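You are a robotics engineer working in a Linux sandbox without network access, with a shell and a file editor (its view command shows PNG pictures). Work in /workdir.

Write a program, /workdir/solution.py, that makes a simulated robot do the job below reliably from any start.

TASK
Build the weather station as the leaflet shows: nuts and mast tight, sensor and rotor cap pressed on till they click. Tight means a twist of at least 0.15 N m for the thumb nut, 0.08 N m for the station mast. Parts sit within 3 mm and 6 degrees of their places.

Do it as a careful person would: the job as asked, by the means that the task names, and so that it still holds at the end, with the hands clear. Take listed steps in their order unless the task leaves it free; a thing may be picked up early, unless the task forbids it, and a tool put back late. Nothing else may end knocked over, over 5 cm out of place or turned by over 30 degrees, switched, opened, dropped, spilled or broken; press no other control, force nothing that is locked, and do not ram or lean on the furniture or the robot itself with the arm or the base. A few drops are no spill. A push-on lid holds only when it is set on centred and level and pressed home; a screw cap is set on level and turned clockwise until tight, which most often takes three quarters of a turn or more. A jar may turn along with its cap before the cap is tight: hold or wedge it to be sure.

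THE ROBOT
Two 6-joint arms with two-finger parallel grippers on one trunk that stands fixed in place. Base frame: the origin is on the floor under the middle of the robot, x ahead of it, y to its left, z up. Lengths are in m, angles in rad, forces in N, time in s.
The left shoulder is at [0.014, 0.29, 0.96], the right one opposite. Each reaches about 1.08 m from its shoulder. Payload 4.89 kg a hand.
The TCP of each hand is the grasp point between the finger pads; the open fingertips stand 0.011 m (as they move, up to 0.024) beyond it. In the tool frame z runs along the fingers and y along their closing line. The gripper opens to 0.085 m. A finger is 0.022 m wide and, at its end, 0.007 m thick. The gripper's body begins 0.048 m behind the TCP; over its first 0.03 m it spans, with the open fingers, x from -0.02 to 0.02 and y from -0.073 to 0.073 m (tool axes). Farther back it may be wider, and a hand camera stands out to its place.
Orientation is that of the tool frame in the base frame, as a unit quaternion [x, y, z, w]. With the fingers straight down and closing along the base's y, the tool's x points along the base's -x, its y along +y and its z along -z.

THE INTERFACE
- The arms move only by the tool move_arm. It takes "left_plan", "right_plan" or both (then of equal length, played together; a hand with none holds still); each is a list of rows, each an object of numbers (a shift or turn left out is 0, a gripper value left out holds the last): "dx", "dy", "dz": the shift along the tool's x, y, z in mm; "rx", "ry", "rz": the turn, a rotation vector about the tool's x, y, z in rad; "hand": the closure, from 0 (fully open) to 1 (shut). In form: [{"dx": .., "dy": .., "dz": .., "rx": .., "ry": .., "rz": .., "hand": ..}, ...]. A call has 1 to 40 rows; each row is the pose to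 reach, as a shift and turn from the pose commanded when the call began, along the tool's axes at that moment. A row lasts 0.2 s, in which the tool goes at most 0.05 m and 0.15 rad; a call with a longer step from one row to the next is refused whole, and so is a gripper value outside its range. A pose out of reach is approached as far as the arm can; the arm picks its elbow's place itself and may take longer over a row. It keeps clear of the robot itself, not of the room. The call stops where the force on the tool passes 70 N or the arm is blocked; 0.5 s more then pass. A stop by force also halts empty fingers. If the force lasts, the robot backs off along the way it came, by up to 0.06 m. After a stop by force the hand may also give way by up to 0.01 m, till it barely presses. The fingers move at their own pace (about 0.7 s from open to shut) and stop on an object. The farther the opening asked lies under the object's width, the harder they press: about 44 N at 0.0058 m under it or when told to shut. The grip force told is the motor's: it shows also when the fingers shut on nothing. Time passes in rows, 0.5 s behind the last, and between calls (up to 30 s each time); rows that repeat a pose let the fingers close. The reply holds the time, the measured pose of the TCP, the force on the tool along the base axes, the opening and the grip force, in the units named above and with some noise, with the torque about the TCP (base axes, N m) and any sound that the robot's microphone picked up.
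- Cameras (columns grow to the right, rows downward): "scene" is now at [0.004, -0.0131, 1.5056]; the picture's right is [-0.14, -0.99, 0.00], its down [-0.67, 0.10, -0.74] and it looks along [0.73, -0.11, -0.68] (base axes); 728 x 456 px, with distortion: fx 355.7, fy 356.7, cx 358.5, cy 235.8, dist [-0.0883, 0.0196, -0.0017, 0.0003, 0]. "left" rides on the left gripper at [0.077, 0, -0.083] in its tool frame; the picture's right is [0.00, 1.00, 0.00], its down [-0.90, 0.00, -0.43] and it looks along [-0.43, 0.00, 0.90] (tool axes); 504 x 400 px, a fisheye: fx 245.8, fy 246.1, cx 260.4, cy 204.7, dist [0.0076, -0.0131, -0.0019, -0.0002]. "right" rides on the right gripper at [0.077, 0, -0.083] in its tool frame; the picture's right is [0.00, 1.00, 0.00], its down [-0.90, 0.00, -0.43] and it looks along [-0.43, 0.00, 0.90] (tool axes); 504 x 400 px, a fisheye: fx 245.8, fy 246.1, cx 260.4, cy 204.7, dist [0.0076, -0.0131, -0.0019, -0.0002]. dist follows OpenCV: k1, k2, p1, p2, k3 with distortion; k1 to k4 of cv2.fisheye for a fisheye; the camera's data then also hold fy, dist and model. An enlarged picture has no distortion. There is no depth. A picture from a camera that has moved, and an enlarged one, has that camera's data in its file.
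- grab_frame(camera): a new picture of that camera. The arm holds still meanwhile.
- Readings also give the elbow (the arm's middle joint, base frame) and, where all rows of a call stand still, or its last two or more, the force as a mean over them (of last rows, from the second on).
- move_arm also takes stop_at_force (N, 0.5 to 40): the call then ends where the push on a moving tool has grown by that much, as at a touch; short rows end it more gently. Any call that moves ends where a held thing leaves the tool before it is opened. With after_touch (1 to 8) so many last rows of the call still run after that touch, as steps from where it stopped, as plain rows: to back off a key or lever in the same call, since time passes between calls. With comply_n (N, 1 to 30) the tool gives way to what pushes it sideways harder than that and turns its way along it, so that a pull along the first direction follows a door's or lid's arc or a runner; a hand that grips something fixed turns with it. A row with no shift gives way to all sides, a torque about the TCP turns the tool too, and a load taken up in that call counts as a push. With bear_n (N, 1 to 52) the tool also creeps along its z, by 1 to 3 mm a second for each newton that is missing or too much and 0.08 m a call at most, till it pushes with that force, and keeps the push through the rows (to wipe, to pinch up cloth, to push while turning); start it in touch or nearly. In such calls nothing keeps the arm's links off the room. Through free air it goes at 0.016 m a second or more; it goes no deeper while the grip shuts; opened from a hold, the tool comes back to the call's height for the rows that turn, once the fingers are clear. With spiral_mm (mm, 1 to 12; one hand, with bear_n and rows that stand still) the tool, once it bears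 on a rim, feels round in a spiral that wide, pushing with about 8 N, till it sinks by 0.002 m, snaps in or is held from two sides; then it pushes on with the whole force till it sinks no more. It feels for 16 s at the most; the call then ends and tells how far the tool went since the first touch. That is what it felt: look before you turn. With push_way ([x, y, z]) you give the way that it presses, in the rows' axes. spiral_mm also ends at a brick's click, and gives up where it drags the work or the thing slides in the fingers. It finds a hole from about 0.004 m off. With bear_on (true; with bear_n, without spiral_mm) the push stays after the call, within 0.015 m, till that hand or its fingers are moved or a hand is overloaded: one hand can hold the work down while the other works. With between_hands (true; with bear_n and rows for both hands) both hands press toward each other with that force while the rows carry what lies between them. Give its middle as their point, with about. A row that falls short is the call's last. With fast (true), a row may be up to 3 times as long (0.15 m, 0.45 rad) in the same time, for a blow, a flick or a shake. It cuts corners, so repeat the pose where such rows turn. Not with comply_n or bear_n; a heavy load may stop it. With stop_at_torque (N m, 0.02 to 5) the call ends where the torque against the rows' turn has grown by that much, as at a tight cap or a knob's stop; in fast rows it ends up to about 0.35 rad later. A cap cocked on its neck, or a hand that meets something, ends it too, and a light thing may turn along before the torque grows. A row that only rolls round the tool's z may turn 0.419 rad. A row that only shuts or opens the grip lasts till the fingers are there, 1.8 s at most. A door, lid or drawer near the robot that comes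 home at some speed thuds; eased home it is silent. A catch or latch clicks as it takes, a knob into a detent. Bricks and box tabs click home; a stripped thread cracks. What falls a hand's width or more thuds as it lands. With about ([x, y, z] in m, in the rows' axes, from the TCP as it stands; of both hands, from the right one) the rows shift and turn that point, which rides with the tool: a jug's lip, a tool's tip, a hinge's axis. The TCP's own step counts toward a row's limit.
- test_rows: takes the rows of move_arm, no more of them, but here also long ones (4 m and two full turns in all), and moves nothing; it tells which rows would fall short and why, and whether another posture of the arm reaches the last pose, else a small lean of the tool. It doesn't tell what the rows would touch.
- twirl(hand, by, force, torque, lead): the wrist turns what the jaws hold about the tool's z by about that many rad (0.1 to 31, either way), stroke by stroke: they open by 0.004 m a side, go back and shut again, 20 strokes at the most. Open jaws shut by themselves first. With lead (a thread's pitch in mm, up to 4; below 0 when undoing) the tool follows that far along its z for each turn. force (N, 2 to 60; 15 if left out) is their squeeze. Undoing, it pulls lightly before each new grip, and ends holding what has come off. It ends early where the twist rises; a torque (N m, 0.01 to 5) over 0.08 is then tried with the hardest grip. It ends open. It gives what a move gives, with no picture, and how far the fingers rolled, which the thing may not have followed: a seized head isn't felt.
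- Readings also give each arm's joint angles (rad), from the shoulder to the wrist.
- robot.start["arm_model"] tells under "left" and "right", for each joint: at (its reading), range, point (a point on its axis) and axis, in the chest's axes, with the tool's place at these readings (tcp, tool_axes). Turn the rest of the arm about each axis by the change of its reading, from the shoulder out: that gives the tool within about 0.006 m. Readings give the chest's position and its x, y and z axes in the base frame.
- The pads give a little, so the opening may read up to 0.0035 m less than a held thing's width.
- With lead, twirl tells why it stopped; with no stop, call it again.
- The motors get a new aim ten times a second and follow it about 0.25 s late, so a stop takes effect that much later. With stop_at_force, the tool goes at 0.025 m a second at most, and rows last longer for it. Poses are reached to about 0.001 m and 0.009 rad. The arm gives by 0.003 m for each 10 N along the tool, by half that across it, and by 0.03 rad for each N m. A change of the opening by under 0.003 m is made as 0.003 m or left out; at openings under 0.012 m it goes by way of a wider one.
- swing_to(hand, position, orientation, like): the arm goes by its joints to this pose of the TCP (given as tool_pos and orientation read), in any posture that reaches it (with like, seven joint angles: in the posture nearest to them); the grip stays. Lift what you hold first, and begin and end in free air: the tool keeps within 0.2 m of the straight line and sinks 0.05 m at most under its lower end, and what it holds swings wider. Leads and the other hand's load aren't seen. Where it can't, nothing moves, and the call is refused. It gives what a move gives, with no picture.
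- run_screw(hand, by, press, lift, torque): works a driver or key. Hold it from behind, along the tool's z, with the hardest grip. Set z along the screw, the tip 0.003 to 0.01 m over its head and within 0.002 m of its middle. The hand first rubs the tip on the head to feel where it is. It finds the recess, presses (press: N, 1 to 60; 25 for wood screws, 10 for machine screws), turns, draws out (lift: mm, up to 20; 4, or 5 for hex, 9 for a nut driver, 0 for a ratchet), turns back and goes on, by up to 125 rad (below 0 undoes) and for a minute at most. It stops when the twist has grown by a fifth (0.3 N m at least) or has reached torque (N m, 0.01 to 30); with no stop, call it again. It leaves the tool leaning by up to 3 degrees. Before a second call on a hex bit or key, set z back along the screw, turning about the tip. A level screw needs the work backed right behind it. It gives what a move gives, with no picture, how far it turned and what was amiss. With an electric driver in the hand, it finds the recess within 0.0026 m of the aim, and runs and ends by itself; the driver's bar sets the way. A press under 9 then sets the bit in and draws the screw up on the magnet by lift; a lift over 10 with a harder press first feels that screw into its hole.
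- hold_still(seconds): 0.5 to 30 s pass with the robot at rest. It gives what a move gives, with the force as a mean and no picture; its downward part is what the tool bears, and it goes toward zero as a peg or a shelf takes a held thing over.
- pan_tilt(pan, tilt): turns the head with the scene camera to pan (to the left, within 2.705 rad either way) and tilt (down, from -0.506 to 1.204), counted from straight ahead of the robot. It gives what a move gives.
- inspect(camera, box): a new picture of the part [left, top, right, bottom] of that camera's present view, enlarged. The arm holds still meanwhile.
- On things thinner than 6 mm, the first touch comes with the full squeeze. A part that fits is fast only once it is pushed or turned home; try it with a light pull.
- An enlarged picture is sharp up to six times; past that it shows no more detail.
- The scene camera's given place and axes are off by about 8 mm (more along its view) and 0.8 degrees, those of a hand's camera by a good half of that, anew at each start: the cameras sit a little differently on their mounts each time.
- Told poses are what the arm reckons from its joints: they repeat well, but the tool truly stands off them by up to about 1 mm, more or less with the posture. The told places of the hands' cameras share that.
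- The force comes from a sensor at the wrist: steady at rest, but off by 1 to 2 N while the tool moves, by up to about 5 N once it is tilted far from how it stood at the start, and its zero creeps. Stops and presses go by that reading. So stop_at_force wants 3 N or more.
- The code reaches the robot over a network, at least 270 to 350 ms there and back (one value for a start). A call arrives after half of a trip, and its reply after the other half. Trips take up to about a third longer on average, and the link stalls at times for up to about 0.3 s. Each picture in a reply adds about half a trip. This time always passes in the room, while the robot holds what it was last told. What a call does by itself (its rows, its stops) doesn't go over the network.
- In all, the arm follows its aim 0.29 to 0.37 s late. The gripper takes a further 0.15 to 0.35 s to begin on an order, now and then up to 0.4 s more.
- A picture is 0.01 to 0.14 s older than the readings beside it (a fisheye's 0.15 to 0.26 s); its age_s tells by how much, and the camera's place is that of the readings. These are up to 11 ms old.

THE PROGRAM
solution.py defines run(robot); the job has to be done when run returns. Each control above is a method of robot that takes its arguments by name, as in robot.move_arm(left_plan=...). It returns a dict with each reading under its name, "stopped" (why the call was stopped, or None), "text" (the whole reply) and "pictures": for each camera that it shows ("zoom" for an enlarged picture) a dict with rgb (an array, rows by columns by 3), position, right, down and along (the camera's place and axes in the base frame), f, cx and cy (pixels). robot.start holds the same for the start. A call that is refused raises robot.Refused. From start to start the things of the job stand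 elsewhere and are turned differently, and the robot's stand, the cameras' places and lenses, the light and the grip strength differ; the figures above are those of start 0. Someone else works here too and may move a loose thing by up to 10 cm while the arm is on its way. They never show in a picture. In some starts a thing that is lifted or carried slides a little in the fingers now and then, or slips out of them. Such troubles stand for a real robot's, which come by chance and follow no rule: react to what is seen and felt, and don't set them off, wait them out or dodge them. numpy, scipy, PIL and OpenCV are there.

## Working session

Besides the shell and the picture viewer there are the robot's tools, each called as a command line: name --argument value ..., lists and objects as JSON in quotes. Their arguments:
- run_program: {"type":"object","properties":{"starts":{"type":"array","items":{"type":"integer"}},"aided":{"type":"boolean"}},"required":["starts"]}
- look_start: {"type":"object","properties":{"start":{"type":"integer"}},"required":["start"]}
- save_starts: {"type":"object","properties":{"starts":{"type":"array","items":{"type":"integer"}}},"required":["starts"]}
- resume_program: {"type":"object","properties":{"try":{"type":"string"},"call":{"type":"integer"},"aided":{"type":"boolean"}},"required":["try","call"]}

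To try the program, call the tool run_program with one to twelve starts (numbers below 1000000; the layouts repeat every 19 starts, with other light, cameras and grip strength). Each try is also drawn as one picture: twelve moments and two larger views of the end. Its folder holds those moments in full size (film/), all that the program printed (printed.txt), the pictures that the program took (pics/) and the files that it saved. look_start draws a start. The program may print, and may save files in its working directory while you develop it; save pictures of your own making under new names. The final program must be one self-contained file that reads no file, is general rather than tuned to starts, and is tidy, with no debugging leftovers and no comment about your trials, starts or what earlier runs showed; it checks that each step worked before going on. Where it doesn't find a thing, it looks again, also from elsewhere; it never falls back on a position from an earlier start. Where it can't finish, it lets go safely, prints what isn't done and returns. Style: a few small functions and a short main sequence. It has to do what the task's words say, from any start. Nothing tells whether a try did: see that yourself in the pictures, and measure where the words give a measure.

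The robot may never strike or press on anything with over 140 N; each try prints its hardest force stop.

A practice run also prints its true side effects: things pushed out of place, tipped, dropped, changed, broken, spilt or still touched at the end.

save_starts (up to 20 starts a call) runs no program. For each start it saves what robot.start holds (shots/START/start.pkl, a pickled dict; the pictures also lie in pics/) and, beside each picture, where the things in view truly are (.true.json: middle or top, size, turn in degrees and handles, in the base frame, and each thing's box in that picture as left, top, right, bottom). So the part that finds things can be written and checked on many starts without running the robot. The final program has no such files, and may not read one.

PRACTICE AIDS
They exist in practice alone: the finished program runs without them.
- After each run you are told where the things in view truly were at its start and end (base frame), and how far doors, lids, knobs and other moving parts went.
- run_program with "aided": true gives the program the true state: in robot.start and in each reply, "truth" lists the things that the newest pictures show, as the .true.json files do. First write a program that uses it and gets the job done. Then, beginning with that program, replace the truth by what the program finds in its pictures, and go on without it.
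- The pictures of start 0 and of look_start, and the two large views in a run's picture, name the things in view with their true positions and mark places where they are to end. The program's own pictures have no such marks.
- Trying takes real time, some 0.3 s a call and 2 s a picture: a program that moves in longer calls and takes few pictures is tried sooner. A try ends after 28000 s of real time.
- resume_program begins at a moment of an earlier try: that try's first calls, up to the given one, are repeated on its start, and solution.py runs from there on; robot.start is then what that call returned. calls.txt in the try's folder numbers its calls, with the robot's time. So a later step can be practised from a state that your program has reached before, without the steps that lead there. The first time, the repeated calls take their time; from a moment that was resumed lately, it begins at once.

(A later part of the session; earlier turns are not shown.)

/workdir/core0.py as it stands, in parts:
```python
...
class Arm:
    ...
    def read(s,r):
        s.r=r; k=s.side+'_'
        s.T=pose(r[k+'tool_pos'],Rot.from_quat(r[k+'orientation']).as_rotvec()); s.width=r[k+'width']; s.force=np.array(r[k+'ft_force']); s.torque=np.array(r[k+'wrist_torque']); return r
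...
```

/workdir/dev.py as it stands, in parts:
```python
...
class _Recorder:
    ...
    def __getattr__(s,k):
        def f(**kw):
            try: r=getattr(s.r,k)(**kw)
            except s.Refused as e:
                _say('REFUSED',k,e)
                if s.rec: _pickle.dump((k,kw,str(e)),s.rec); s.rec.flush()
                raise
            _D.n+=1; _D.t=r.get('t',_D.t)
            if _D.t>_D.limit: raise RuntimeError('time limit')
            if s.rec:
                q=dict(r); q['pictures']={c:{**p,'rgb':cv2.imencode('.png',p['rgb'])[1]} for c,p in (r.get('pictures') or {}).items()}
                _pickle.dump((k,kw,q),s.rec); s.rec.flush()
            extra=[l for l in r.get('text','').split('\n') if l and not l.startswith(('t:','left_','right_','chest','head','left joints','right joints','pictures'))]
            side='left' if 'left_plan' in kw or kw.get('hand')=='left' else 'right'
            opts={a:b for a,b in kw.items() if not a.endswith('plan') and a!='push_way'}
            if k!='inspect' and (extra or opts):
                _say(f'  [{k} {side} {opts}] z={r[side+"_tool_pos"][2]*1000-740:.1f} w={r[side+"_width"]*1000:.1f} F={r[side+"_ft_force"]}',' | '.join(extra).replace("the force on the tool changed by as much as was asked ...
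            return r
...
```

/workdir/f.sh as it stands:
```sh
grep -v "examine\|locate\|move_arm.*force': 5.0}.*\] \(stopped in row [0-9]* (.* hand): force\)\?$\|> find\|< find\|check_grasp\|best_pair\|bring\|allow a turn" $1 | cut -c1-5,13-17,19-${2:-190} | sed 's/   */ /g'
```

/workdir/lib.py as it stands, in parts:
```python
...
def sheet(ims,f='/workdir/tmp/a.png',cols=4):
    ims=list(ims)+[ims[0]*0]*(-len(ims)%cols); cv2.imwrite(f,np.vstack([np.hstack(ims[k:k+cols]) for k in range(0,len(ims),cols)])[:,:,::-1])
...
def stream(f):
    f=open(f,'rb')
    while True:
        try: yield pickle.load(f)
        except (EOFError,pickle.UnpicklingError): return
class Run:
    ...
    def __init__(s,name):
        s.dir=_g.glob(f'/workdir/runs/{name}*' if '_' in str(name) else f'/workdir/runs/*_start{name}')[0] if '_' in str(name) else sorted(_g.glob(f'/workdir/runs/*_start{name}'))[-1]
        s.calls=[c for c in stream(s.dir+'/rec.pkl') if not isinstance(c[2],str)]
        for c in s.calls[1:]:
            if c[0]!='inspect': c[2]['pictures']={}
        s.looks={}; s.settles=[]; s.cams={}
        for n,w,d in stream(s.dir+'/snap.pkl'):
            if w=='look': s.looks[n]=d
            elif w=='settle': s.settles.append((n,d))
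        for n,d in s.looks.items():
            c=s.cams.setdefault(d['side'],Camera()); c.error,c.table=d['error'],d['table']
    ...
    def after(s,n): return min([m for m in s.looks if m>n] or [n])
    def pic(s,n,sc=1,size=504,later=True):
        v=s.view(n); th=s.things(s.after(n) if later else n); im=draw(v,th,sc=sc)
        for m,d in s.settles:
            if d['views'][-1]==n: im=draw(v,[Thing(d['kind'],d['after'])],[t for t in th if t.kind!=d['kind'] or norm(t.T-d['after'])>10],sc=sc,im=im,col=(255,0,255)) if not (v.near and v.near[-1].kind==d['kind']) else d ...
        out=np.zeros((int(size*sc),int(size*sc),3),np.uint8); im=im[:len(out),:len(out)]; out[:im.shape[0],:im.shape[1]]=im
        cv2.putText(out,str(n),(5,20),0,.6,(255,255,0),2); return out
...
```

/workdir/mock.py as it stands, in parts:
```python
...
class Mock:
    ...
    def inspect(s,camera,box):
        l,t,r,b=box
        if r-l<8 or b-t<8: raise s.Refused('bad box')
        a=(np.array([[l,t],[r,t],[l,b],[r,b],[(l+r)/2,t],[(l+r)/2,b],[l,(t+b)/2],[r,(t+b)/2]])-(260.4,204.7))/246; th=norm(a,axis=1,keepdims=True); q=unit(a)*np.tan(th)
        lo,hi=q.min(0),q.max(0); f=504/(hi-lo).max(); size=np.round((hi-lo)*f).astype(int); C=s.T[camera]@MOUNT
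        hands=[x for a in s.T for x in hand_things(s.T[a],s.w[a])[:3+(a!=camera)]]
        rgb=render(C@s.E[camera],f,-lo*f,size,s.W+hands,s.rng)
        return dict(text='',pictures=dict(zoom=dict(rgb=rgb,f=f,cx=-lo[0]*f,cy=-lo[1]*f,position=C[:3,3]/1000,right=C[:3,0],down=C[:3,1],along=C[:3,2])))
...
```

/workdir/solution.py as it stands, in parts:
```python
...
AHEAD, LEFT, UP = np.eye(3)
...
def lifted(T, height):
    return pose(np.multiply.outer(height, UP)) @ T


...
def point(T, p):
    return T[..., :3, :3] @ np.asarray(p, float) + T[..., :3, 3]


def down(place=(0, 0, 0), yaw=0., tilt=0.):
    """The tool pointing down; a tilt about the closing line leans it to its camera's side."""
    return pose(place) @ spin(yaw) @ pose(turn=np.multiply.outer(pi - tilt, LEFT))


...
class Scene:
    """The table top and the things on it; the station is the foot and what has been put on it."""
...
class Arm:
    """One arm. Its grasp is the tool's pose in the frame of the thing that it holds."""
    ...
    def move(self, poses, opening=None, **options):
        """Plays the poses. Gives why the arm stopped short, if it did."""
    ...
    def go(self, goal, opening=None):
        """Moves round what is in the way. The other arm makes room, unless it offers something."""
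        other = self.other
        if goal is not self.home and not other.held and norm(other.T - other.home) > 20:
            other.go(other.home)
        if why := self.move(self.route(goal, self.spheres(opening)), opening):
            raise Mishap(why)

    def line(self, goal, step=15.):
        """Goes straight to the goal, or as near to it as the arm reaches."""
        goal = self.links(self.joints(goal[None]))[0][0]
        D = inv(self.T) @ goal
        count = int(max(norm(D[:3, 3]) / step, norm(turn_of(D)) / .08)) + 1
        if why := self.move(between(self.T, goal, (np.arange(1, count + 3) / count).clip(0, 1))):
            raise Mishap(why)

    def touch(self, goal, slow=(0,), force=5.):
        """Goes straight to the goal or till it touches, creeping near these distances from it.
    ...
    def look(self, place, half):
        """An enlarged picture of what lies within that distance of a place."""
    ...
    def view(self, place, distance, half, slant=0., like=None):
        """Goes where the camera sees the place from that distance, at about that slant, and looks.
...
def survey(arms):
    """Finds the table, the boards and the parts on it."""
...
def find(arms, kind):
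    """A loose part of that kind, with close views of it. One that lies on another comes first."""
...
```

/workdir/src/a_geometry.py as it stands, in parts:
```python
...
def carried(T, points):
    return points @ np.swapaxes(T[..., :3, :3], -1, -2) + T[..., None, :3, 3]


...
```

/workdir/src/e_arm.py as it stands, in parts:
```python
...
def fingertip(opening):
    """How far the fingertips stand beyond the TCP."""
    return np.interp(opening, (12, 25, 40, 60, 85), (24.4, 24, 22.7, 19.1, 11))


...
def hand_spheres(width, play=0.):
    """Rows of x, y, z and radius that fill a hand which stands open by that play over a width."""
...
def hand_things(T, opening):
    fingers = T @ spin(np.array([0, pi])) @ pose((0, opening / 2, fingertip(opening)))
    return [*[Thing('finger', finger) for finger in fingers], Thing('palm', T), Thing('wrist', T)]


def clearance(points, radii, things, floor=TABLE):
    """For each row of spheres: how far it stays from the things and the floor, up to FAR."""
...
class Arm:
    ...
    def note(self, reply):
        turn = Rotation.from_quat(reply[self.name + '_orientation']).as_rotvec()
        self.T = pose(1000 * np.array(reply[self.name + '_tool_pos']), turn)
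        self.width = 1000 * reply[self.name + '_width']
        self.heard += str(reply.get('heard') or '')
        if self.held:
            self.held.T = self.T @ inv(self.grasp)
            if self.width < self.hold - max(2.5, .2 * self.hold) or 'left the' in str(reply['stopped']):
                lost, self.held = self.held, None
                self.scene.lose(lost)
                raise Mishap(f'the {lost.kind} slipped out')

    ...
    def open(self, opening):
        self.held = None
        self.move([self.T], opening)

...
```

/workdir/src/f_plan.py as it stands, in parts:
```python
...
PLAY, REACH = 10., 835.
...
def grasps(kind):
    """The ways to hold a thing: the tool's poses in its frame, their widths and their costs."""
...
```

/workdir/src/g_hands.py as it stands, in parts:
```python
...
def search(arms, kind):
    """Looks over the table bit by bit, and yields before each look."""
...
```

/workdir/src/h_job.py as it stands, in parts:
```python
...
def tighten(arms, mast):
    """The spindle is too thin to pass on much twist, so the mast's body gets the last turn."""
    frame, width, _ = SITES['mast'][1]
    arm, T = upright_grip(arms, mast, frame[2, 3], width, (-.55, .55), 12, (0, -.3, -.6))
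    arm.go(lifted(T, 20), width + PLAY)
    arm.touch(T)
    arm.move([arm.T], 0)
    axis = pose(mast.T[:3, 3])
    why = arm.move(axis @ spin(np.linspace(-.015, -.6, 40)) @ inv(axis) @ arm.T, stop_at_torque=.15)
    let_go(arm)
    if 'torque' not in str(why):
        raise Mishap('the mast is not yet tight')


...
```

```bash
cd /workdir && cat > t1.py <<'E'
exec(open('lib.py').read())
for s in (0,91,97,100,102):
    calls=[c for c in stream(sorted(_g.glob(f'runs/021_start{s}'))[-1]+'/rec.pkl') if not isinstance(c[2],str)]
    k=[i for i,c in enumerate(calls) if 'stop_at_torque' in c[1]][0]; side='left' if 'left_plan' in calls[k][1] else 'right'
    print('==',s)
    for i in list(range(k-3,k+2)):
        r=calls[i][2]; R_=Rotation.from_quat(r[side+'_orientation']).as_matrix()
        print(i,r['t'],np.round(np.array(r[side+'_tool_pos'])*1000,1),'yaw %.3f'%np.arctan2(R_[1,1],R_[0,1]),r[side+'_ft_force'],r[side+'_wrist_torque'],r[side+'_width'],r[side+'_finger_force'])
    tw=[i for i,c in enumerate(calls) if c[0]=='twirl' and i>k-25 and i<k and calls[i][2][c[1]['hand']+'_width']<.02]
    print([(round(calls[i][2]['t']-calls[i-1][2]['t']),calls[i][2]['text'].split('fingers rolled: ')[1][:18].replace('\nstrokes','')) for i in tw], calls[tw[-1]][2]['stopped'])
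    del calls
E
python t1.py
```

```text
== 0
465 2038.0 [694.9 -94.  911.6] yaw 2.095 [-1.4, 2.2, -2.0] [-0.2, -0.33, -0.23] 0.03 0.0
466 2040.3 [694.6 -93.1 891.3] yaw 2.095 [-1.7, 1.8, -1.8] [-0.17, -0.35, -0.19] 0.03 0.1
467 2042.1 [694.5 -93.2 891.4] yaw 2.095 [-1.7, 2.1, -1.6] [-0.19, -0.34, -0.2] 0.0201 43.6
468 2048.8 [694.  -91.9 891.2] yaw 1.859 [-1.6, 1.4, -1.9] [-0.2, -0.39, -0.37] 0.0201 43.7
469 2050.7 [694.  -92.  891.1] yaw 1.870 [-1.8, 1.7, -2.1] [-0.17, -0.41, -0.2] 0.0285 0.1
[(63, '17.977: 7'), (62, '9.425: 8'), (61, '15.708: 6'), (62, '15.708: 6'), (62, '15.708: 6'), (70, '8.971: 10'), (62, '6.178: 9'), (71, '9.495: 10'), (64, '6.196: 9'), (71, '5.655: 9\ns')] it turns too hard, or the strokes slip, at about 0.14 N m
== 91
426 1415.4 [ 692.2 -134.6  915.9] yaw 1.567 [0.1, 1.8, 1.1] [-0.23, -0.03, 0.14] 0.0299 0.1
427 1417.8 [ 692.4 -133.5  896.1] yaw 1.577 [0.0, 2.3, 1.3] [-0.31, -0.06, 0.18] 0.0299 0.0
428 1419.3 [ 692.4 -133.6  896.2] yaw 1.577 [0.3, 1.6, 2.1] [-0.26, -0.06, 0.17] 0.0202 34.6
429 1427.0 [ 692.2 -135.5  896. ] yaw 1.306 [-1.1, 2.9, 1.5] [-0.36, -0.15, 0.17] 0.0202 34.5
430 1428.5 [ 692.2 -135.5  896. ] yaw 1.306 [-0.5, 2.6, 1.6] [-0.35, -0.14, 0.19] 0.0284 0.1
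[(64, '18.151: 7'), (68, '7.138: 8\ns')] it turns too hard, or the strokes slip, at about 0.07 N m
== 97
488 1857.9 [722.1 -86.9 912.2] yaw 2.090 [0.3, 0.5, -1.1] [-0.1, 0.08, -0.01] 0.03 0.0
489 1860.2 [722.  -86.2 891.9] yaw 2.090 [0.0, 0.0, -0.5] [-0.01, 0.02, -0.03] 0.03 0.1
490 1862.1 [721.9 -86.1 892.1] yaw 2.097 [-0.2, 1.0, -0.5] [-0.02, 0.04, -0.06] 0.0198 37.4
491 1867.3 [722.5 -87.2 891.9] yaw 1.937 [-0.2, 1.2, -0.9] [-0.15, 0.05, -0.14] 0.0198 37.3
492 1868.8 [722.5 -87.1 891.9] yaw 1.947 [0.5, 0.8, -0.7] [-0.13, 0.09, 0.01] 0.0285 0.1
[(64, '17.802: 7'), (69, '8.395: 9'), (62, '16.755: 6'), (62, '15.708: 6'), (63, '15.533: 6'), (71, '8.954: 10'), (64, '5.376: 9\ns')] it turns too hard, or the strokes slip, at about 0.11 N m
== 100
465 1641.5 [740.3 -47.7 913.2] yaw 2.089 [2.1, 1.1, 2.6] [-0.18, 0.45, 0.03] 0.0301 0.0
466 1643.8 [739.4 -47.2 892.8] yaw 2.099 [2.5, 1.3, 2.6] [-0.2, 0.49, 0.04] 0.0301 0.0
467 1645.2 [739.5 -47.3 892.9] yaw 2.097 [1.3, 0.8, 2.5] [-0.23, 0.48, 0.02] 0.0192 33.9
468 1650.7 [739.  -46.2 892.8] yaw 1.915 [1.6, 1.2, 3.1] [-0.15, 0.45, -0.03] 0.0192 33.8
469 1652.1 [739.  -46.2 892.9] yaw 1.915 [1.9, 1.0, 3.3] [-0.16, 0.5, 0.0] 0.0272 0.1
[(63, '17.802: 7'), (77, '15.062: 8'), (70, '19.373: 7'), (85, '9.599: 11\n')] it turns too hard, or the strokes slip, at about 0.10 N m
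== 102
463 1501.5 [690.9 -74.4 917.1] yaw 1.831 [1.0, 0.3, -1.2] [-0.06, 0.18, 0.03] 0.0301 0.0
464 1503.9 [692.  -73.9 897.5] yaw 1.831 [1.3, -0.1, -0.5] [0.01, 0.17, -0.01] 0.0301 0.0
465 1505.6 [692.  -74.  897.7] yaw 1.831 [1.3, -0.7, 0.0] [0.02, 0.14, 0.01] 0.02 30.1
466 1507.8 [692.1 -74.4 897.6] yaw 1.779 [1.6, 0.6, 0.4] [-0.08, 0.18, 0.05] 0.02 29.5
467 1509.7 [692.1 -74.4 897.6] yaw 1.779 [1.6, 0.8, -0.1] [-0.1, 0.18, 0.06] 0.0288 0.1
[(64, '17.977: 7'), (57, '6.859: 7\ns')] it turns too hard, or the strokes slip, at about 0.08 N m
```

```bash
cd /workdir && cat mk.sh && cat > exp.py <<'E'

def _exp(robot):
    scene = Scene()
    arms = left, right = [Arm(robot, name, scene) for name in ('left', 'right')]
    left.other, right.other = right, left
    survey(arms)
    mast, views = find(arms, 'mast')
    arm = right
    T = down(point(mast.T, 121 * UP), .3)
    T[2, 3] = mast.T[2, 3] + 121
    arm.go(lifted(T, 40), 30)
    for opening in (30, 22):
        arm.open(opening)
        arm.line(lifted(T, -30))
        short = arm.touch(lifted(T, -75), slow=(0, 8, 16, 24, 30), force=3.5)
        print('opening', opening, 'spindle top behind TCP', T[2, 3] - arm.T[2, 3], 'short', short, arm.T[:3, 3])
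        r = robot.hold_still(seconds=.5); print(r['right_ft_force'])
        deep = arm.T
        arm.line(lifted(T, -25))
    arm.line(lifted(deep, 2))
    arm.move([arm.T], 0); print('width', arm.width)
    r = robot.hold_still(seconds=.5); print(r['right_ft_force'], r['right_finger_force'])
    arm.look(mast.middle, 60)
    left.view(mast.middle + 60 * UP, 300, 70, 1.0) if False else None
    robot.pan_tilt(pan=-.55, tilt=.6)
    p = robot.grab_frame(camera='scene')['pictures']['scene']
    d = (mast.middle + 70 * UP) / 1000 - np.array(p['position']); u = p['cx'] + p['f'] * d @ p['right'] / (d @ p['along']); v = p['cy'] + p['f'] * d @ p['down'] / (d @ p['along'])
    robot.inspect(camera='scene', box=[int(u - 50), int(v - 35), int(u + 50), int(v + 35)])
    arm.open(30); arm.line(lifted(T, 40))
_run = _exp
E
./mk.sh && cat exp.py >> solution.py
```

```text
cd /workdir; cat src/[a-z]_*.py ${1:+} > solution.py; [ "$1" = final ] || cat dev.py >> solution.py; python3 -m py_compile solution.py && wc -l solution.py
1902 solution.py
```

run_program --starts '[102]'

```text
start 102: the program ran to its end; ended at 186 s after 82 calls; force stops 0; side effects: wx mast is still touched; picture: runs/022_start102/film.png
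truly, at the start (base frame, m): station foot middle [0.905, -0.267, 0.802], turned -4.0 degrees; shield louvre middle [0.683, -0.209, 0.747], turned -179.0 degrees; shield louvre middle [0.859, 0.248, 0.747], turned -1.0 degrees; shield roof middle [0.852, -0.057, 0.753], turned -101.0 degrees; shield spacer middle [0.678, -0.031, 0.748], turned 79.0 degrees; shield spacer middle [0.754, 0.038, 0.756], turned -94.0 degrees; shield spacer middle [1.012, -0.037, 0.748], turned 153.0 degrees; shield spacer middle [0.818, -0.166, 0.748], turned 165.0 degrees; shield spacer middle [0.961, -0.135, 0.748], turned -79.0 degrees; shield spacer middle [0.778, -0.135, 0.748], turned 85.0 degrees; wind vane middle [0.706, -0.323, 0.754], turned 177.0 degrees; spindle collar middle [0.702, -0.274, 0.749], turned 160.0 degrees; rotor hub middle [0.856, -0.761, 0.748], turned 15.0 degrees; wind cup middle [0.676, -0.257, 0.747], turned 14.0 degrees; wind cup middle [0.721, -0.117, 0.748], turned 122.0 degrees; wind cup middle [0.923, -0.658, 0.747], turned -17.0 degrees
truly, at the end (base frame, m): station foot middle [0.905, -0.267, 0.802], turned -4.0 degrees; shield louvre middle [0.683, -0.209, 0.747], turned -179.0 degrees; shield louvre middle [0.859, 0.248, 0.747], turned -1.0 degrees; shield roof middle [0.852, -0.057, 0.753], turned -101.0 degrees; shield spacer middle [0.678, -0.031, 0.748], turned 79.0 degrees; shield spacer middle [0.754, 0.038, 0.756], turned -94.0 degrees; shield spacer middle [1.012, -0.037, 0.748], turned 153.0 degrees; shield spacer middle [0.818, -0.166, 0.748], turned 165.0 degrees; shield spacer middle [0.961, -0.135, 0.748], turned -79.0 degrees; shield spacer middle [0.778, -0.135, 0.748], turned 85.0 degrees; wind vane middle [0.706, -0.323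, 0.754], turned 177.0 degrees; spindle collar middle [0.702, -0.274, 0.749], turned 160.0 degrees; rotor hub middle [0.856, -0.761, 0.748], turned 15.0 degrees; wind cup middle [0.676, -0.257, 0.747], turned 14.0 degrees; wind cup middle [0.721, -0.117, 0.748], turned 122.0 degrees; wind cup middle [0.923, -0.658, 0.747], turned -17.0 degrees
opening 30 spindle top behind TCP 47.21312985516249 short 27.78749646682643 [ 842.8 -598.8  821. ]
[0.8, -0.4, 0.8]
opening 22 spindle top behind TCP 47.313129855162515 short 27.688101904550223 [ 842.6 -599.1  820.9]
[1.1, -0.3, 1.0]
width 6.1000000000000005
[0.3, -0.3, 4.0] 28.2
^^^^^^^^^^^^^^^^^^^^^^^^^^^^^^^
  File "solution.py", line 1928, in _exp
    p = robot.grab_frame(camera='scene')['pictures']['scene']
        ~~~~~~~~~~~~~~~~^^^^^^^^^^^^^^^^
  File "solution.py", line 1893, in f
    _say(f'  [{k} {side} {opts}] z={r[side+"_tool_pos"][2]*1000-740:.1f} w={r[side+"_width"]*1000:.1f} F={r[side+"_ft_force"]}',' | '.join(extra).replace("the force on the tool changed by as much as was asked; the commanded pose now lies on the row's line, as far along as the tool got",'force')[:400])
                                    ~^^^^^^^^^^^^^^^^^^
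KeyError: 'right_tool_pos'

calls 82 t 186 cpu 17
```

```bash
cd /workdir
for s in 0 91 97 102; do echo == $s; grep -v "^calls" runs/021_start$s/printed.txt | sed 's/Trying again: //' | tr '\n' ' '; echo; tail -1 runs/021_start$s/printed.txt; grep "^ *[0-9]* *[0-9.]* *[0-9.]* ! " runs/021_start$s/log.txt | cut -c1-5,19-90 | grep -v nut | tr '\n' ';'; echo; done
```

```text
== 0
the spacer slipped out. the nut is not on its seat. the mast is not tight: None. the cup sits badly in the fingers. The weather station is built. 
calls 702 t 2604 cpu 89
 294 ! mount Mishap('the spacer slipped out'); 453 ! screw_down Mishap('the mast is not tight: None'); 631 ! mount Mishap('the cup sits badly in the fingers');
== 91
the nut is not on its seat. the cup does not go on. The weather station is built. 
calls 688 t 2142 cpu 88
 607 ! mount Mishap('the cup does not go on');
== 97
the sensor slipped out. the nut is not on its seat. the mast is not tight: None. the collar slipped out. the cup was not between the fingers. The weather station is built. 
calls 730 t 2395 cpu 105
 118 ! mount Mishap('the sensor slipped out'); 479 ! screw_down Mishap('the mast is not tight: None'); 525 ! mount Mishap('the collar slipped out'); 635 ! mount Mishap('the cup was not between the fingers');
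== 102
the nut is not on its seat. the nut is not on its seat. The weather station is built. 
calls 652 t 1946 cpu 93
```

```bash
cd /workdir && F='discover\|forget\|plan_handover\|look_over'; echo == 0; ./f.sh runs/021_start0/log.txt 170 | awk '$1>=604 && $1<=631' | grep -v "$F"; echo == 91;  ./f.sh runs/021_start91/log.txt 170 | awk '$1>=555 && $1<=597' | grep -v "$F"; echo == 97;  ./f.sh runs/021_start97/log.txt 170 | awk '$1>=619 && $1<=636' | grep -v "$F"
```

```text
== 0
 605 79.7 = touch right [667.5,-414.6,33.3 lean0.25] -> 0.46
 607 79.7 > hand_over right left [839.4,72.9,75.5 lean2.36] [3.5,0.0,-714.1 lean0.00] 11.00
 610 80.0 settle cup(840.0,73.3,76.4 up0.71) (v610) moved [0.2, 0.1, -0.3] turn [0.5, -0.8, 1.6] share 0.57
 612 80.2 settle cup(840.8,72.2,76.7 up0.71) (v612) moved [1.1, -1.6, 0.7] turn [-0.9, 1.0, 1.8] share 0.67
 614 80.2 = touch left [828.9,85.7,95.7 lean0.79] -> 0.31
 619 80.3 settle cup(839.7,71.5,77.2 up0.70) (v619) moved [-0.9, -0.5, 1.8] turn [-3.6, 3.7, -0.2] share 0.59
 622 80.8 settle cup(705.0,-77.8,236.4 up1.00) (v622) moved [0.7, -0.4, 1.4] turn [1.3, -0.8, -0.2] share 0.58
 622 80.9 settle hub(700.7,-90.2,193.1 up1.00) (v622) moved [0.7, -0.1, -1.1] turn [-0.0, 0.0, 0.0] share 0.60
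 622 80.9 > lower left cup#19 [706.0,-73.8,234.6 lean0.05]
 624 80.9 = touch left [705.8,-73.8,231.6 lean0.05] -> 26.00
 625 80.9 [move_arm left {'bear_n': 9, 'spiral_mm': 3.5}] z=250.5 w=12.2 F=[-0.8, -0.9, 3.1] the left tool went since the first touch: [-0.0016, -0.0047, -0
 626 80.9 = touch left [704.7,-78.6,231.6 lean0.03] -> 18.11
 627 81.0 [move_arm left {'bear_n': 9, 'spiral_mm': 3.5}] z=249.5 w=12.2 F=[4.9, -8.1, 6.5] the left tool went since the first touch: [-0.0078, 0.0032, 0.00
 628 81.0 = touch left [697.3,-76.2,231.6 lean0.04] -> 17.63
 628 81.0 < lower -> False
 631 81.3 settle cup(705.0,-77.8,237.3 up1.00) (v631) moved [0.2, -0.6, 3.4] turn [4.0, -3.3, -2.0] share 0.68
 631 81.3 settle hub(700.8,-90.6,194.2 up1.00) (v631) moved [0.1, -0.4, 0.0] turn [0.0, 0.0, -0.0] share 0.67
 631 81.3! mount Mishap('the cup sits badly in the fingers')
 631 81.3> put_aside left
== 91
 559 77.8 settle cup(967.6,-481.4,6.5 up-0.01 c1.13) (v557 v559) moved [0.0, 0.1, -0.0] turn [-0.3, -2.1, -2.5] share 0.76
 559 78.1 > take right:135 1612 cup(967.6,-481.4,6.6 up-0.01 c1.26) (v557 v559)
 562 78.5 settle cup(967.4,-481.7,7.0 up-0.01 c1.26) (v557 v559 v562) moved [-0.2, -0.3, 0.4] turn [-0.0, -0.0, -0.1] share 0.74
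 564 78.5 = touch right [992.6,-447.1,33.9 lean0.14] -> 0.35
 566 78.5 > hand_over right left [825.0,27.0,76.4 lean2.28] [3.5,0.0,-714.1 lean0.00] 11.00
 569 78.9 settle cup(826.1,26.4,74.5 up0.66) (v569) moved [0.4, -0.5, -1.0] turn [0.2, 2.0, -3.2] share 0.85
 572 79.1 settle cup(825.6,25.7,75.9 up0.68) (v572) moved [-0.3, -1.2, 1.1] turn [2.8, -0.1, 1.8] share 0.60
 574 79.1 = touch left [814.1,40.4,94.1 lean0.82] -> 0.34
 579 79.2 settle cup(825.5,24.9,76.9 up0.69) (v579) moved [-0.1, -0.9, 0.6] turn [1.1, -0.8, 0.6] share 0.63
 582 79.6 settle cup(698.5,-132.2,233.2 up1.00) (v582) moved [0.1, -1.5, -1.2] turn [-0.2, 0.8, 0.1] share 0.57
 582 79.7 settle hub(686.1,-134.3,194.1 up1.00) (v582) moved [0.4, -0.0, 0.2] turn [-0.0, -0.0, 0.6] share 0.85
 582 79.7 > lower left cup#19 [701.5,-129.9,236.1 lean0.02]
 584 79.7 = touch left [702.2,-130.3,233.1 lean0.02] -> 22.75
 585 79.9 [move_arm left {'bear_n': 9, 'spiral_mm': 3.5}] z=254.1 w=11.9 F=[0.7, 2.2, 7.9] the left tool went since the first touch: [0.0008, -0.0005, -0.00
 586 79.9 = touch left [703.3,-130.7,233.1 lean0.02] -> 20.95
 587 80.0 [move_arm left {'bear_n': 9, 'spiral_mm': 3.5}] z=253.5 w=11.9 F=[-1.9, -0.9, 7.4] the left tool went since the first touch: [0.001, 0.0013, -0.00
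 588 80.0 = touch left [704.1,-129.9,233.1 lean0.01] -> 20.49
 588 80.0 < lower -> False
 591 80.2 settle cup(700.1,-130.5,236.5 up1.00) (v591) moved [1.0, 0.6, 2.1] turn [0.1, -0.7, 0.9] share 0.61
 591 80.3 settle hub(685.5,-134.0,193.8 up1.00) (v591) moved [-0.6, 0.2, -0.1] turn [0.0, 0.0, -1.2] share 0.79
 591 80.3 > lower left cup#19 [700.0,-130.2,234.2 lean0.01]
 593 80.3 = touch left [700.3,-129.7,231.2 lean0.01] -> 22.58
 594 80.4 [move_arm left {'bear_n': 9, 'spiral_mm': 3.5}] z=251.9 w=11.9 F=[9.1, -0.1, 8.8] the left tool went since the first touch: [-0.0007, 0.0005, -0.0
 595 80.4 = touch left [700.2,-129.3,231.2 lean0.03] -> 20.98
 596 80.5 [move_arm left {'bear_n': 9, 'spiral_mm': 3.5}] z=251.1 w=11.9 F=[8.1, 0.1, 7.3] the left tool went since the first touch: [-0.0004, 0.0009, -0.00
 597 80.5 = touch left [699.3,-127.3,231.2 lean0.02] -> 19.88
 597 80.5 < lower -> False
== 97
 620 93.5 = touch right [700.0,-93.9,233.1 lean0.01] -> 2.40
 620 93.5 < lower -> True
 623 93.6 settle cup(703.4,-92.4,209.8 up1.00) (v623) moved [-0.7, -0.8, 0.2] turn [0.0, -0.0, 0.9] share 0.61
 623 93.6 = is_seated cup#17 (v623) 0.25 -> True
 623 93.6> mount cup#18
 625 94.2 settle hub(717.0,-89.7,194.0 up1.00) (v625) moved [-0.0, -0.1, 0.0] turn [0.0, 0.0, 0.0] share 0.89
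 629 95.0 settle cup(818.5,-576.7,7.0 up-0.01 c1.16) (v627 v629) moved [-0.1, -0.0, 0.7] turn [-1.2, 2.2, 0.4] share 0.84
 629 95.3 > take right:284 1276 cup(818.5,-576.7,7.0 up-0.01 c1.34) (v627 v629)
 631 95.6 settle cup(818.5,-576.7,6.9 up-0.01 c1.34) (v627 v629 v631) moved [-0.0, -0.1, -0.2] turn [-0.0, 0.0, -0.0] share 0.67
 633 95.6 = touch right [769.1,-587.0,35.0 lean0.07] -> 0.36
 635 95.6 ! take Mishap('the cup was not between the fingers')
 635 95.6! mount Mishap('the cup was not between the fingers')
```

```bash
cd /workdir && cat > t1.py <<'E'
exec(open('lib.py').read())
ims=[]
for s,ns in ((0,(597,622)),(91,(555,582)),(97,(631,))):
    R=Run(s)
    for n in ns:
        n=min(R.looks,key=lambda m:abs(m-n)); ims.append(R.pic(n,.7))
    if s==97:
        for i in range(631,637): print(i,R.calls[i][0],R.calls[i][2].get('right_width'),R.calls[i][2].get('right_finger_force'))
        ims.append(R.pic(R.after(R.after(636)),.7))
    del R
sheet(ims,cols=3)
E
python t1.py; grep -n "settle hub" runs/021_start0/log.txt | cut -c1-30 | tail -9 | tr '\n' ' '
```

```text
631 inspect None None
632 move_arm 0.0422 0.0
633 move_arm 0.0422 0.1
634 move_arm 0.0046 34.4
635 move_arm 0.0422 0.1
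636 move_arm 0.0422 0.0
652: 566 2271.8  75.0       se 682: 589 2323.7  77.4     sett 691: 596 2337.8  78.0       se 721: 622 2403.9  80.9     sett 735: 631 2435.2  81.3     sett 743: 643 2473.3  82.5       se 773: 671 2537.2  85.7     sett 782: 678 2549.9  86.5       se 800: 690 2575.9  88.3     sett 
```

View /workdir/tmp/a.png

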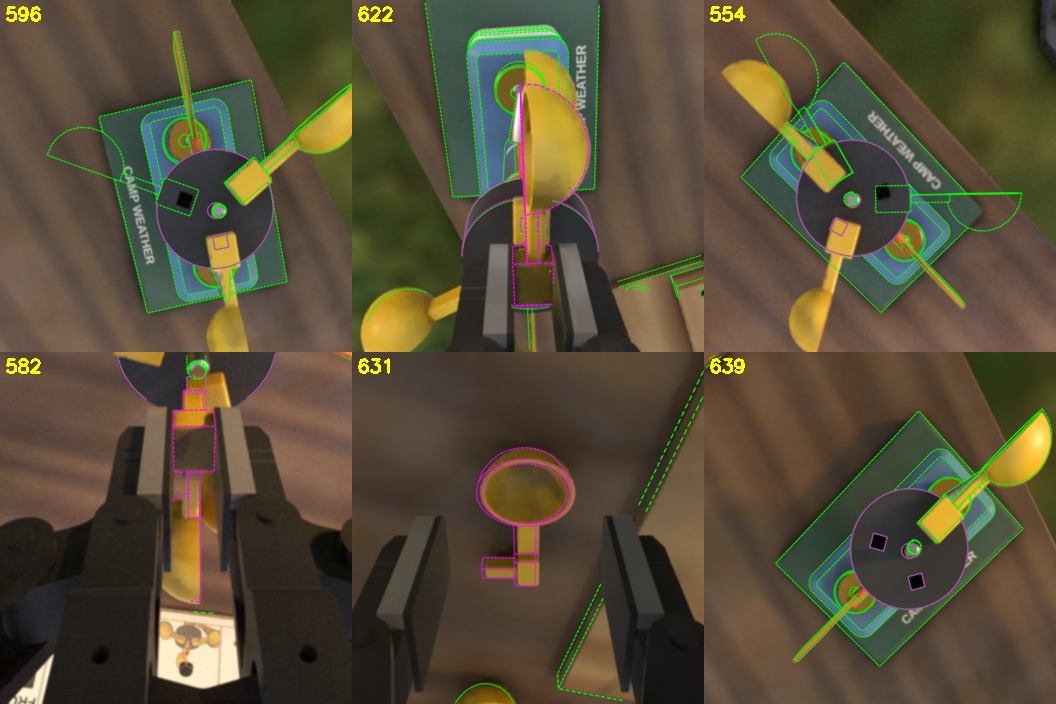

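```bash
cd /workdir && ./f.sh runs/021_start97/log.txt 150 | awk '$1>=636 && $1<=652' | grep "cup(" | head -8; cat > t1.py <<'E'
exec(open('lib.py').read())
import re
G,W,C=grasps('cup')
for s in (0,91,97,100,102):
    for l in open(f'runs/021_start{s}/log.txt'):
        if m:=re.search(r'(\d+) .*> take (\w+):\d+ (\d+) cup\((.*?) up(\S+)',l):
            g=G[int(m[3])]; tip=point(g,UP*fingertip(W[int(m[3])]))
            print(s,m[1],m[3],m[5],'w',W[int(m[3])],'tip',tip.round(1),'z',g[:3,2].round(2),'y',g[:3,1].round(2),'centre in tool',(point(inv(g),(43,1,4))-[0,0,fingertip(32)]).round(1))
E
python t1.py
```

```text
 641 96.7 discover +cup(823.9,-620.1,6.8 up-0.03 c1.11)
 643 97.3 settle cup(930.8,-531.3,6.8 up0.01 c1.32) (v641 v643) moved [-0.0, -0.0, 0.1] turn [-0.1, 0.1, 0.1] share 0.83
 643 97.6 = plan_handover cup(930.8,-531.3,6.8 up0.01 c1.33) left:0 right:2 -> None
 643 97.7 = plan_handover cup(930.8,-531.3,6.8 up0.01 c1.33) right:242 left:1 -> (1276 24 [932.6,-45.3,75.5 lean2.36])
 643 97.7 > take right:242 1276 cup(930.8,-531.3,6.8 up0.01 c1.33) (v641 v643)
 645 98.1 settle cup(930.8,-531.3,6.8 up0.01 c1.33) (v641 v643 v645) moved [-0.0, 0.0, 0.0] turn [-0.0, 0.0, 0.1] share 0.84
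 651 98.2 settle cup(932.6,-45.1,76.0 up0.62) (v651) moved [1.0, -0.8, -0.5] turn [-12.7, 0.4, 5.4] share 0.84
0 536 1276 0.01 w 32.0 tip [48.7 -4.7  4. ] z [-0.26 -0.97  0.  ] y [0. 0. 1.] centre in tool [-7. -0. -4.]
0 570 1276 0.25 w 32.0 tip [48.7 -4.7  4. ] z [-0.26 -0.97  0.  ] y [0. 0. 1.] centre in tool [-7. -0. -4.]
0 601 1229 0.24 w 32.0 tip [48.7 -4.7  4. ] z [-0.26 -0.97  0.  ] y [-0. -0. -1.] centre in tool [ 7.  0. -4.]
0 649 1276 -0.02 w 32.0 tip [48.7 -4.7  4. ] z [-0.26 -0.97  0.  ] y [0. 0. 1.] centre in tool [-7. -0. -4.]
91 495 1229 0.01 w 32.0 tip [48.7 -4.7  4. ] z [-0.26 -0.97  0.  ] y [-0. -0. -1.] centre in tool [ 7.  0. -4.]
91 528 870 0.02 w 31.5 tip [50.   0.4  4. ] z [ 0.  1. -0.] y [0. 0. 1.] centre in tool [7.  0.  0.6]
91 559 1612 -0.01 w 32.0 tip [41.9 -3.8  4.7] z [-0.21 -0.97  0.15] y [0.56 0.   0.83] centre in tool [ 0. -0. -5.]
91 625 1229 0.27 w 32.0 tip [48.7 -4.7  4. ] z [-0.26 -0.97  0.  ] y [-0. -0. -1.] centre in tool [ 7.  0. -4.]
97 596 1275 0.23 w 32.0 tip [34.9  1.   4. ] z [-0.5  -0.87  0.  ] y [-0. -0. -1.] centre in tool [-7.  0. -4.]
97 629 1276 -0.01 w 32.0 tip [48.7 -4.7  4. ] z [-0.26 -0.97  0.  ] y [0. 0. 1.] centre in tool [-7. -0. -4.]
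97 643 1276 0.01 w 32.0 tip [48.7 -4.7  4. ] z [-0.26 -0.97  0.  ] y [0. 0. 1.] centre in tool [-7. -0. -4.]
97 677 1276 0.01 w 32.0 tip [48.7 -4.7  4. ] z [-0.26 -0.97  0.  ] y [0. 0. 1.] centre in tool [-7. -0. -4.]
100 611 1276 0.21 w 32.0 tip [48.7 -4.7  4. ] z [-0.26 -0.97  0.  ] y [0. 0. 1.] centre in tool [-7. -0. -4.]
100 643 1276 0.20 w 32.0 tip [48.7 -4.7  4. ] z [-0.26 -0.97  0.  ] y [0. 0. 1.] centre in tool [-7. -0. -4.]
100 677 1723 -0.02 w 32.0 tip [48.8 -3.   0. ] z [ 0. -1.  0.] y [-0.56 -0.   -0.83] centre in tool [ 7.  0. -4.]
102 69 1036 0.22 w 32.0 tip [41.7 -3.8  4. ] z [-0.26 -0.97  0.  ] y [0. 0. 1.] centre in tool [ 0.  0. -5.]
102 534 1762 0.01 w 32.0 tip [49.4 -1.1 -0.4] z [ 0.21 -0.97 -0.15] y [0.56 0.   0.83] centre in tool [-7.  0. -4.]
102 567 1276 0.01 w 32.0 tip [48.7 -4.7  4. ] z [-0.26 -0.97  0.  ] y [0. 0. 1.] centre in tool [-7. -0. -4.]
102 598 1723 -0.01 w 32.0 tip [48.8 -3.   0. ] z [ 0. -1.  0.] y [-0.56 -0.   -0.83] centre in tool [ 7.  0. -4.]
```

```bash
cd /workdir && cat > t1.py <<'E'
exec(open('lib.py').read())
G,W,C=grasps('cup')
js=[j for j in range(len(G)) if W[j]==11 and G[j,2,2]<-.9 and G[j,1,1]>0]
for j in js[:0]+[j for j in js if abs(G[j,0,2])<.01]:
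    taker=hand_things(G[j],21); print('taker',j,point(G[j],UP*fingertip(11)).round(1),C[j].round(2),end=': ')
    for i in range(len(G)):
        if W[i]==32 and G[i,2,1]>.99 and G[i,1,2]<-.8 and G[i,0,2]<.1:
            c=(point(inv(G[i]),(43,1,4))-[0,0,fingertip(32)]).round(1)
            if c[2]>-6 and c[2]<-3:
                s=hand_spheres(32,PLAY); print(f'{G[i,0,2]:.2f}/{c[0]:.0f},{c[2]:.0f}:{clearance(carried(G[i:i+1],s[:,:3]),s[:,3],taker,-1e3)[0]:.1f}',end=' ')
    print()
E
python t1.py
```

```text
taker 24 [3.5 0.  1.5] 2.0: 0.00/0,-5:1.8 -0.50/-1,-4:12.7 -0.26/-1,-5:11.5 0.00/0,-5:1.7 -0.50/0,-5:11.9 -0.26/0,-5:11.1 0.00/7,-4:-1.2 -0.50/7,-4:6.2 -0.26/7,-4:5.3 0.00/-7,-4:7.5 -0.50/-7,-4:15.0 -0.26/-7,-4:15.0 
taker 62 [ 3.5  0.  -1. ] 1.0: 0.00/0,-5:0.5 -0.50/-1,-4:11.2 -0.26/-1,-5:10.4 0.00/0,-5:0.5 -0.50/0,-5:10.4 -0.26/0,-5:9.8 0.00/7,-4:-2.6 -0.50/7,-4:5.1 -0.26/7,-4:4.7 0.00/-7,-4:7.5 -0.50/-7,-4:15.0 -0.26/-7,-4:14.8 
taker 100 [ 3.5  0.  -4. ] 0.62: 0.00/0,-5:0.5 -0.50/-1,-4:9.5 -0.26/-1,-5:10.2 0.00/0,-5:0.5 -0.50/0,-5:8.9 -0.26/0,-5:9.8 0.00/7,-4:-4.3 -0.50/7,-4:3.5 -0.26/7,-4:3.3 0.00/-7,-4:7.5 -0.50/-7,-4:14.2 -0.26/-7,-4:14.6 
taker 138 [ 3.5  0.  -8. ] 0.42: 0.00/0,-5:0.5 -0.50/-1,-4:9.3 -0.26/-1,-5:9.0 0.00/0,-5:0.5 -0.50/0,-5:8.3 -0.26/0,-5:8.4 0.00/7,-4:-6.5 -0.50/7,-4:3.2 -0.26/7,-4:3.3 0.00/-7,-4:7.5 -0.50/-7,-4:14.2 -0.26/-7,-4:14.6 
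taker 176 [  3.5   0.  -13. ] 0.29: 0.00/0,-5:0.5 -0.50/-1,-4:9.3 -0.26/-1,-5:9.0 0.00/0,-5:0.5 -0.50/0,-5:8.3 -0.26/0,-5:8.4 0.00/7,-4:-6.5 -0.50/7,-4:3.2 -0.26/7,-4:2.5 0.00/-7,-4:7.5 -0.50/-7,-4:14.2 -0.26/-7,-4:14.6 
taker 214 [10.5  0.   0. ] 1.75: 0.00/0,-5:-2.5 -0.50/-1,-4:7.2 -0.26/-1,-5:5.4 0.00/0,-5:-2.6 -0.50/0,-5:6.4 -0.26/0,-5:4.8 0.00/7,-4:-3.7 -0.50/7,-4:2.3 -0.26/7,-4:-1.2 0.00/-7,-4:1.4 -0.50/-7,-4:11.7 -0.26/-7,-4:10.7 
taker 254 [-3.5  0.   0. ] 1.75: 0.00/0,-5:7.5 -0.50/-1,-4:15.0 -0.26/-1,-5:15.0 0.00/0,-5:7.5 -0.50/0,-5:15.0 -0.26/0,-5:15.0 0.00/7,-4:1.4 -0.50/7,-4:9.3 -0.26/7,-4:10.3 0.00/-7,-4:14.5 -0.50/-7,-4:15.0 -0.26/-7,-4:15.0 
```

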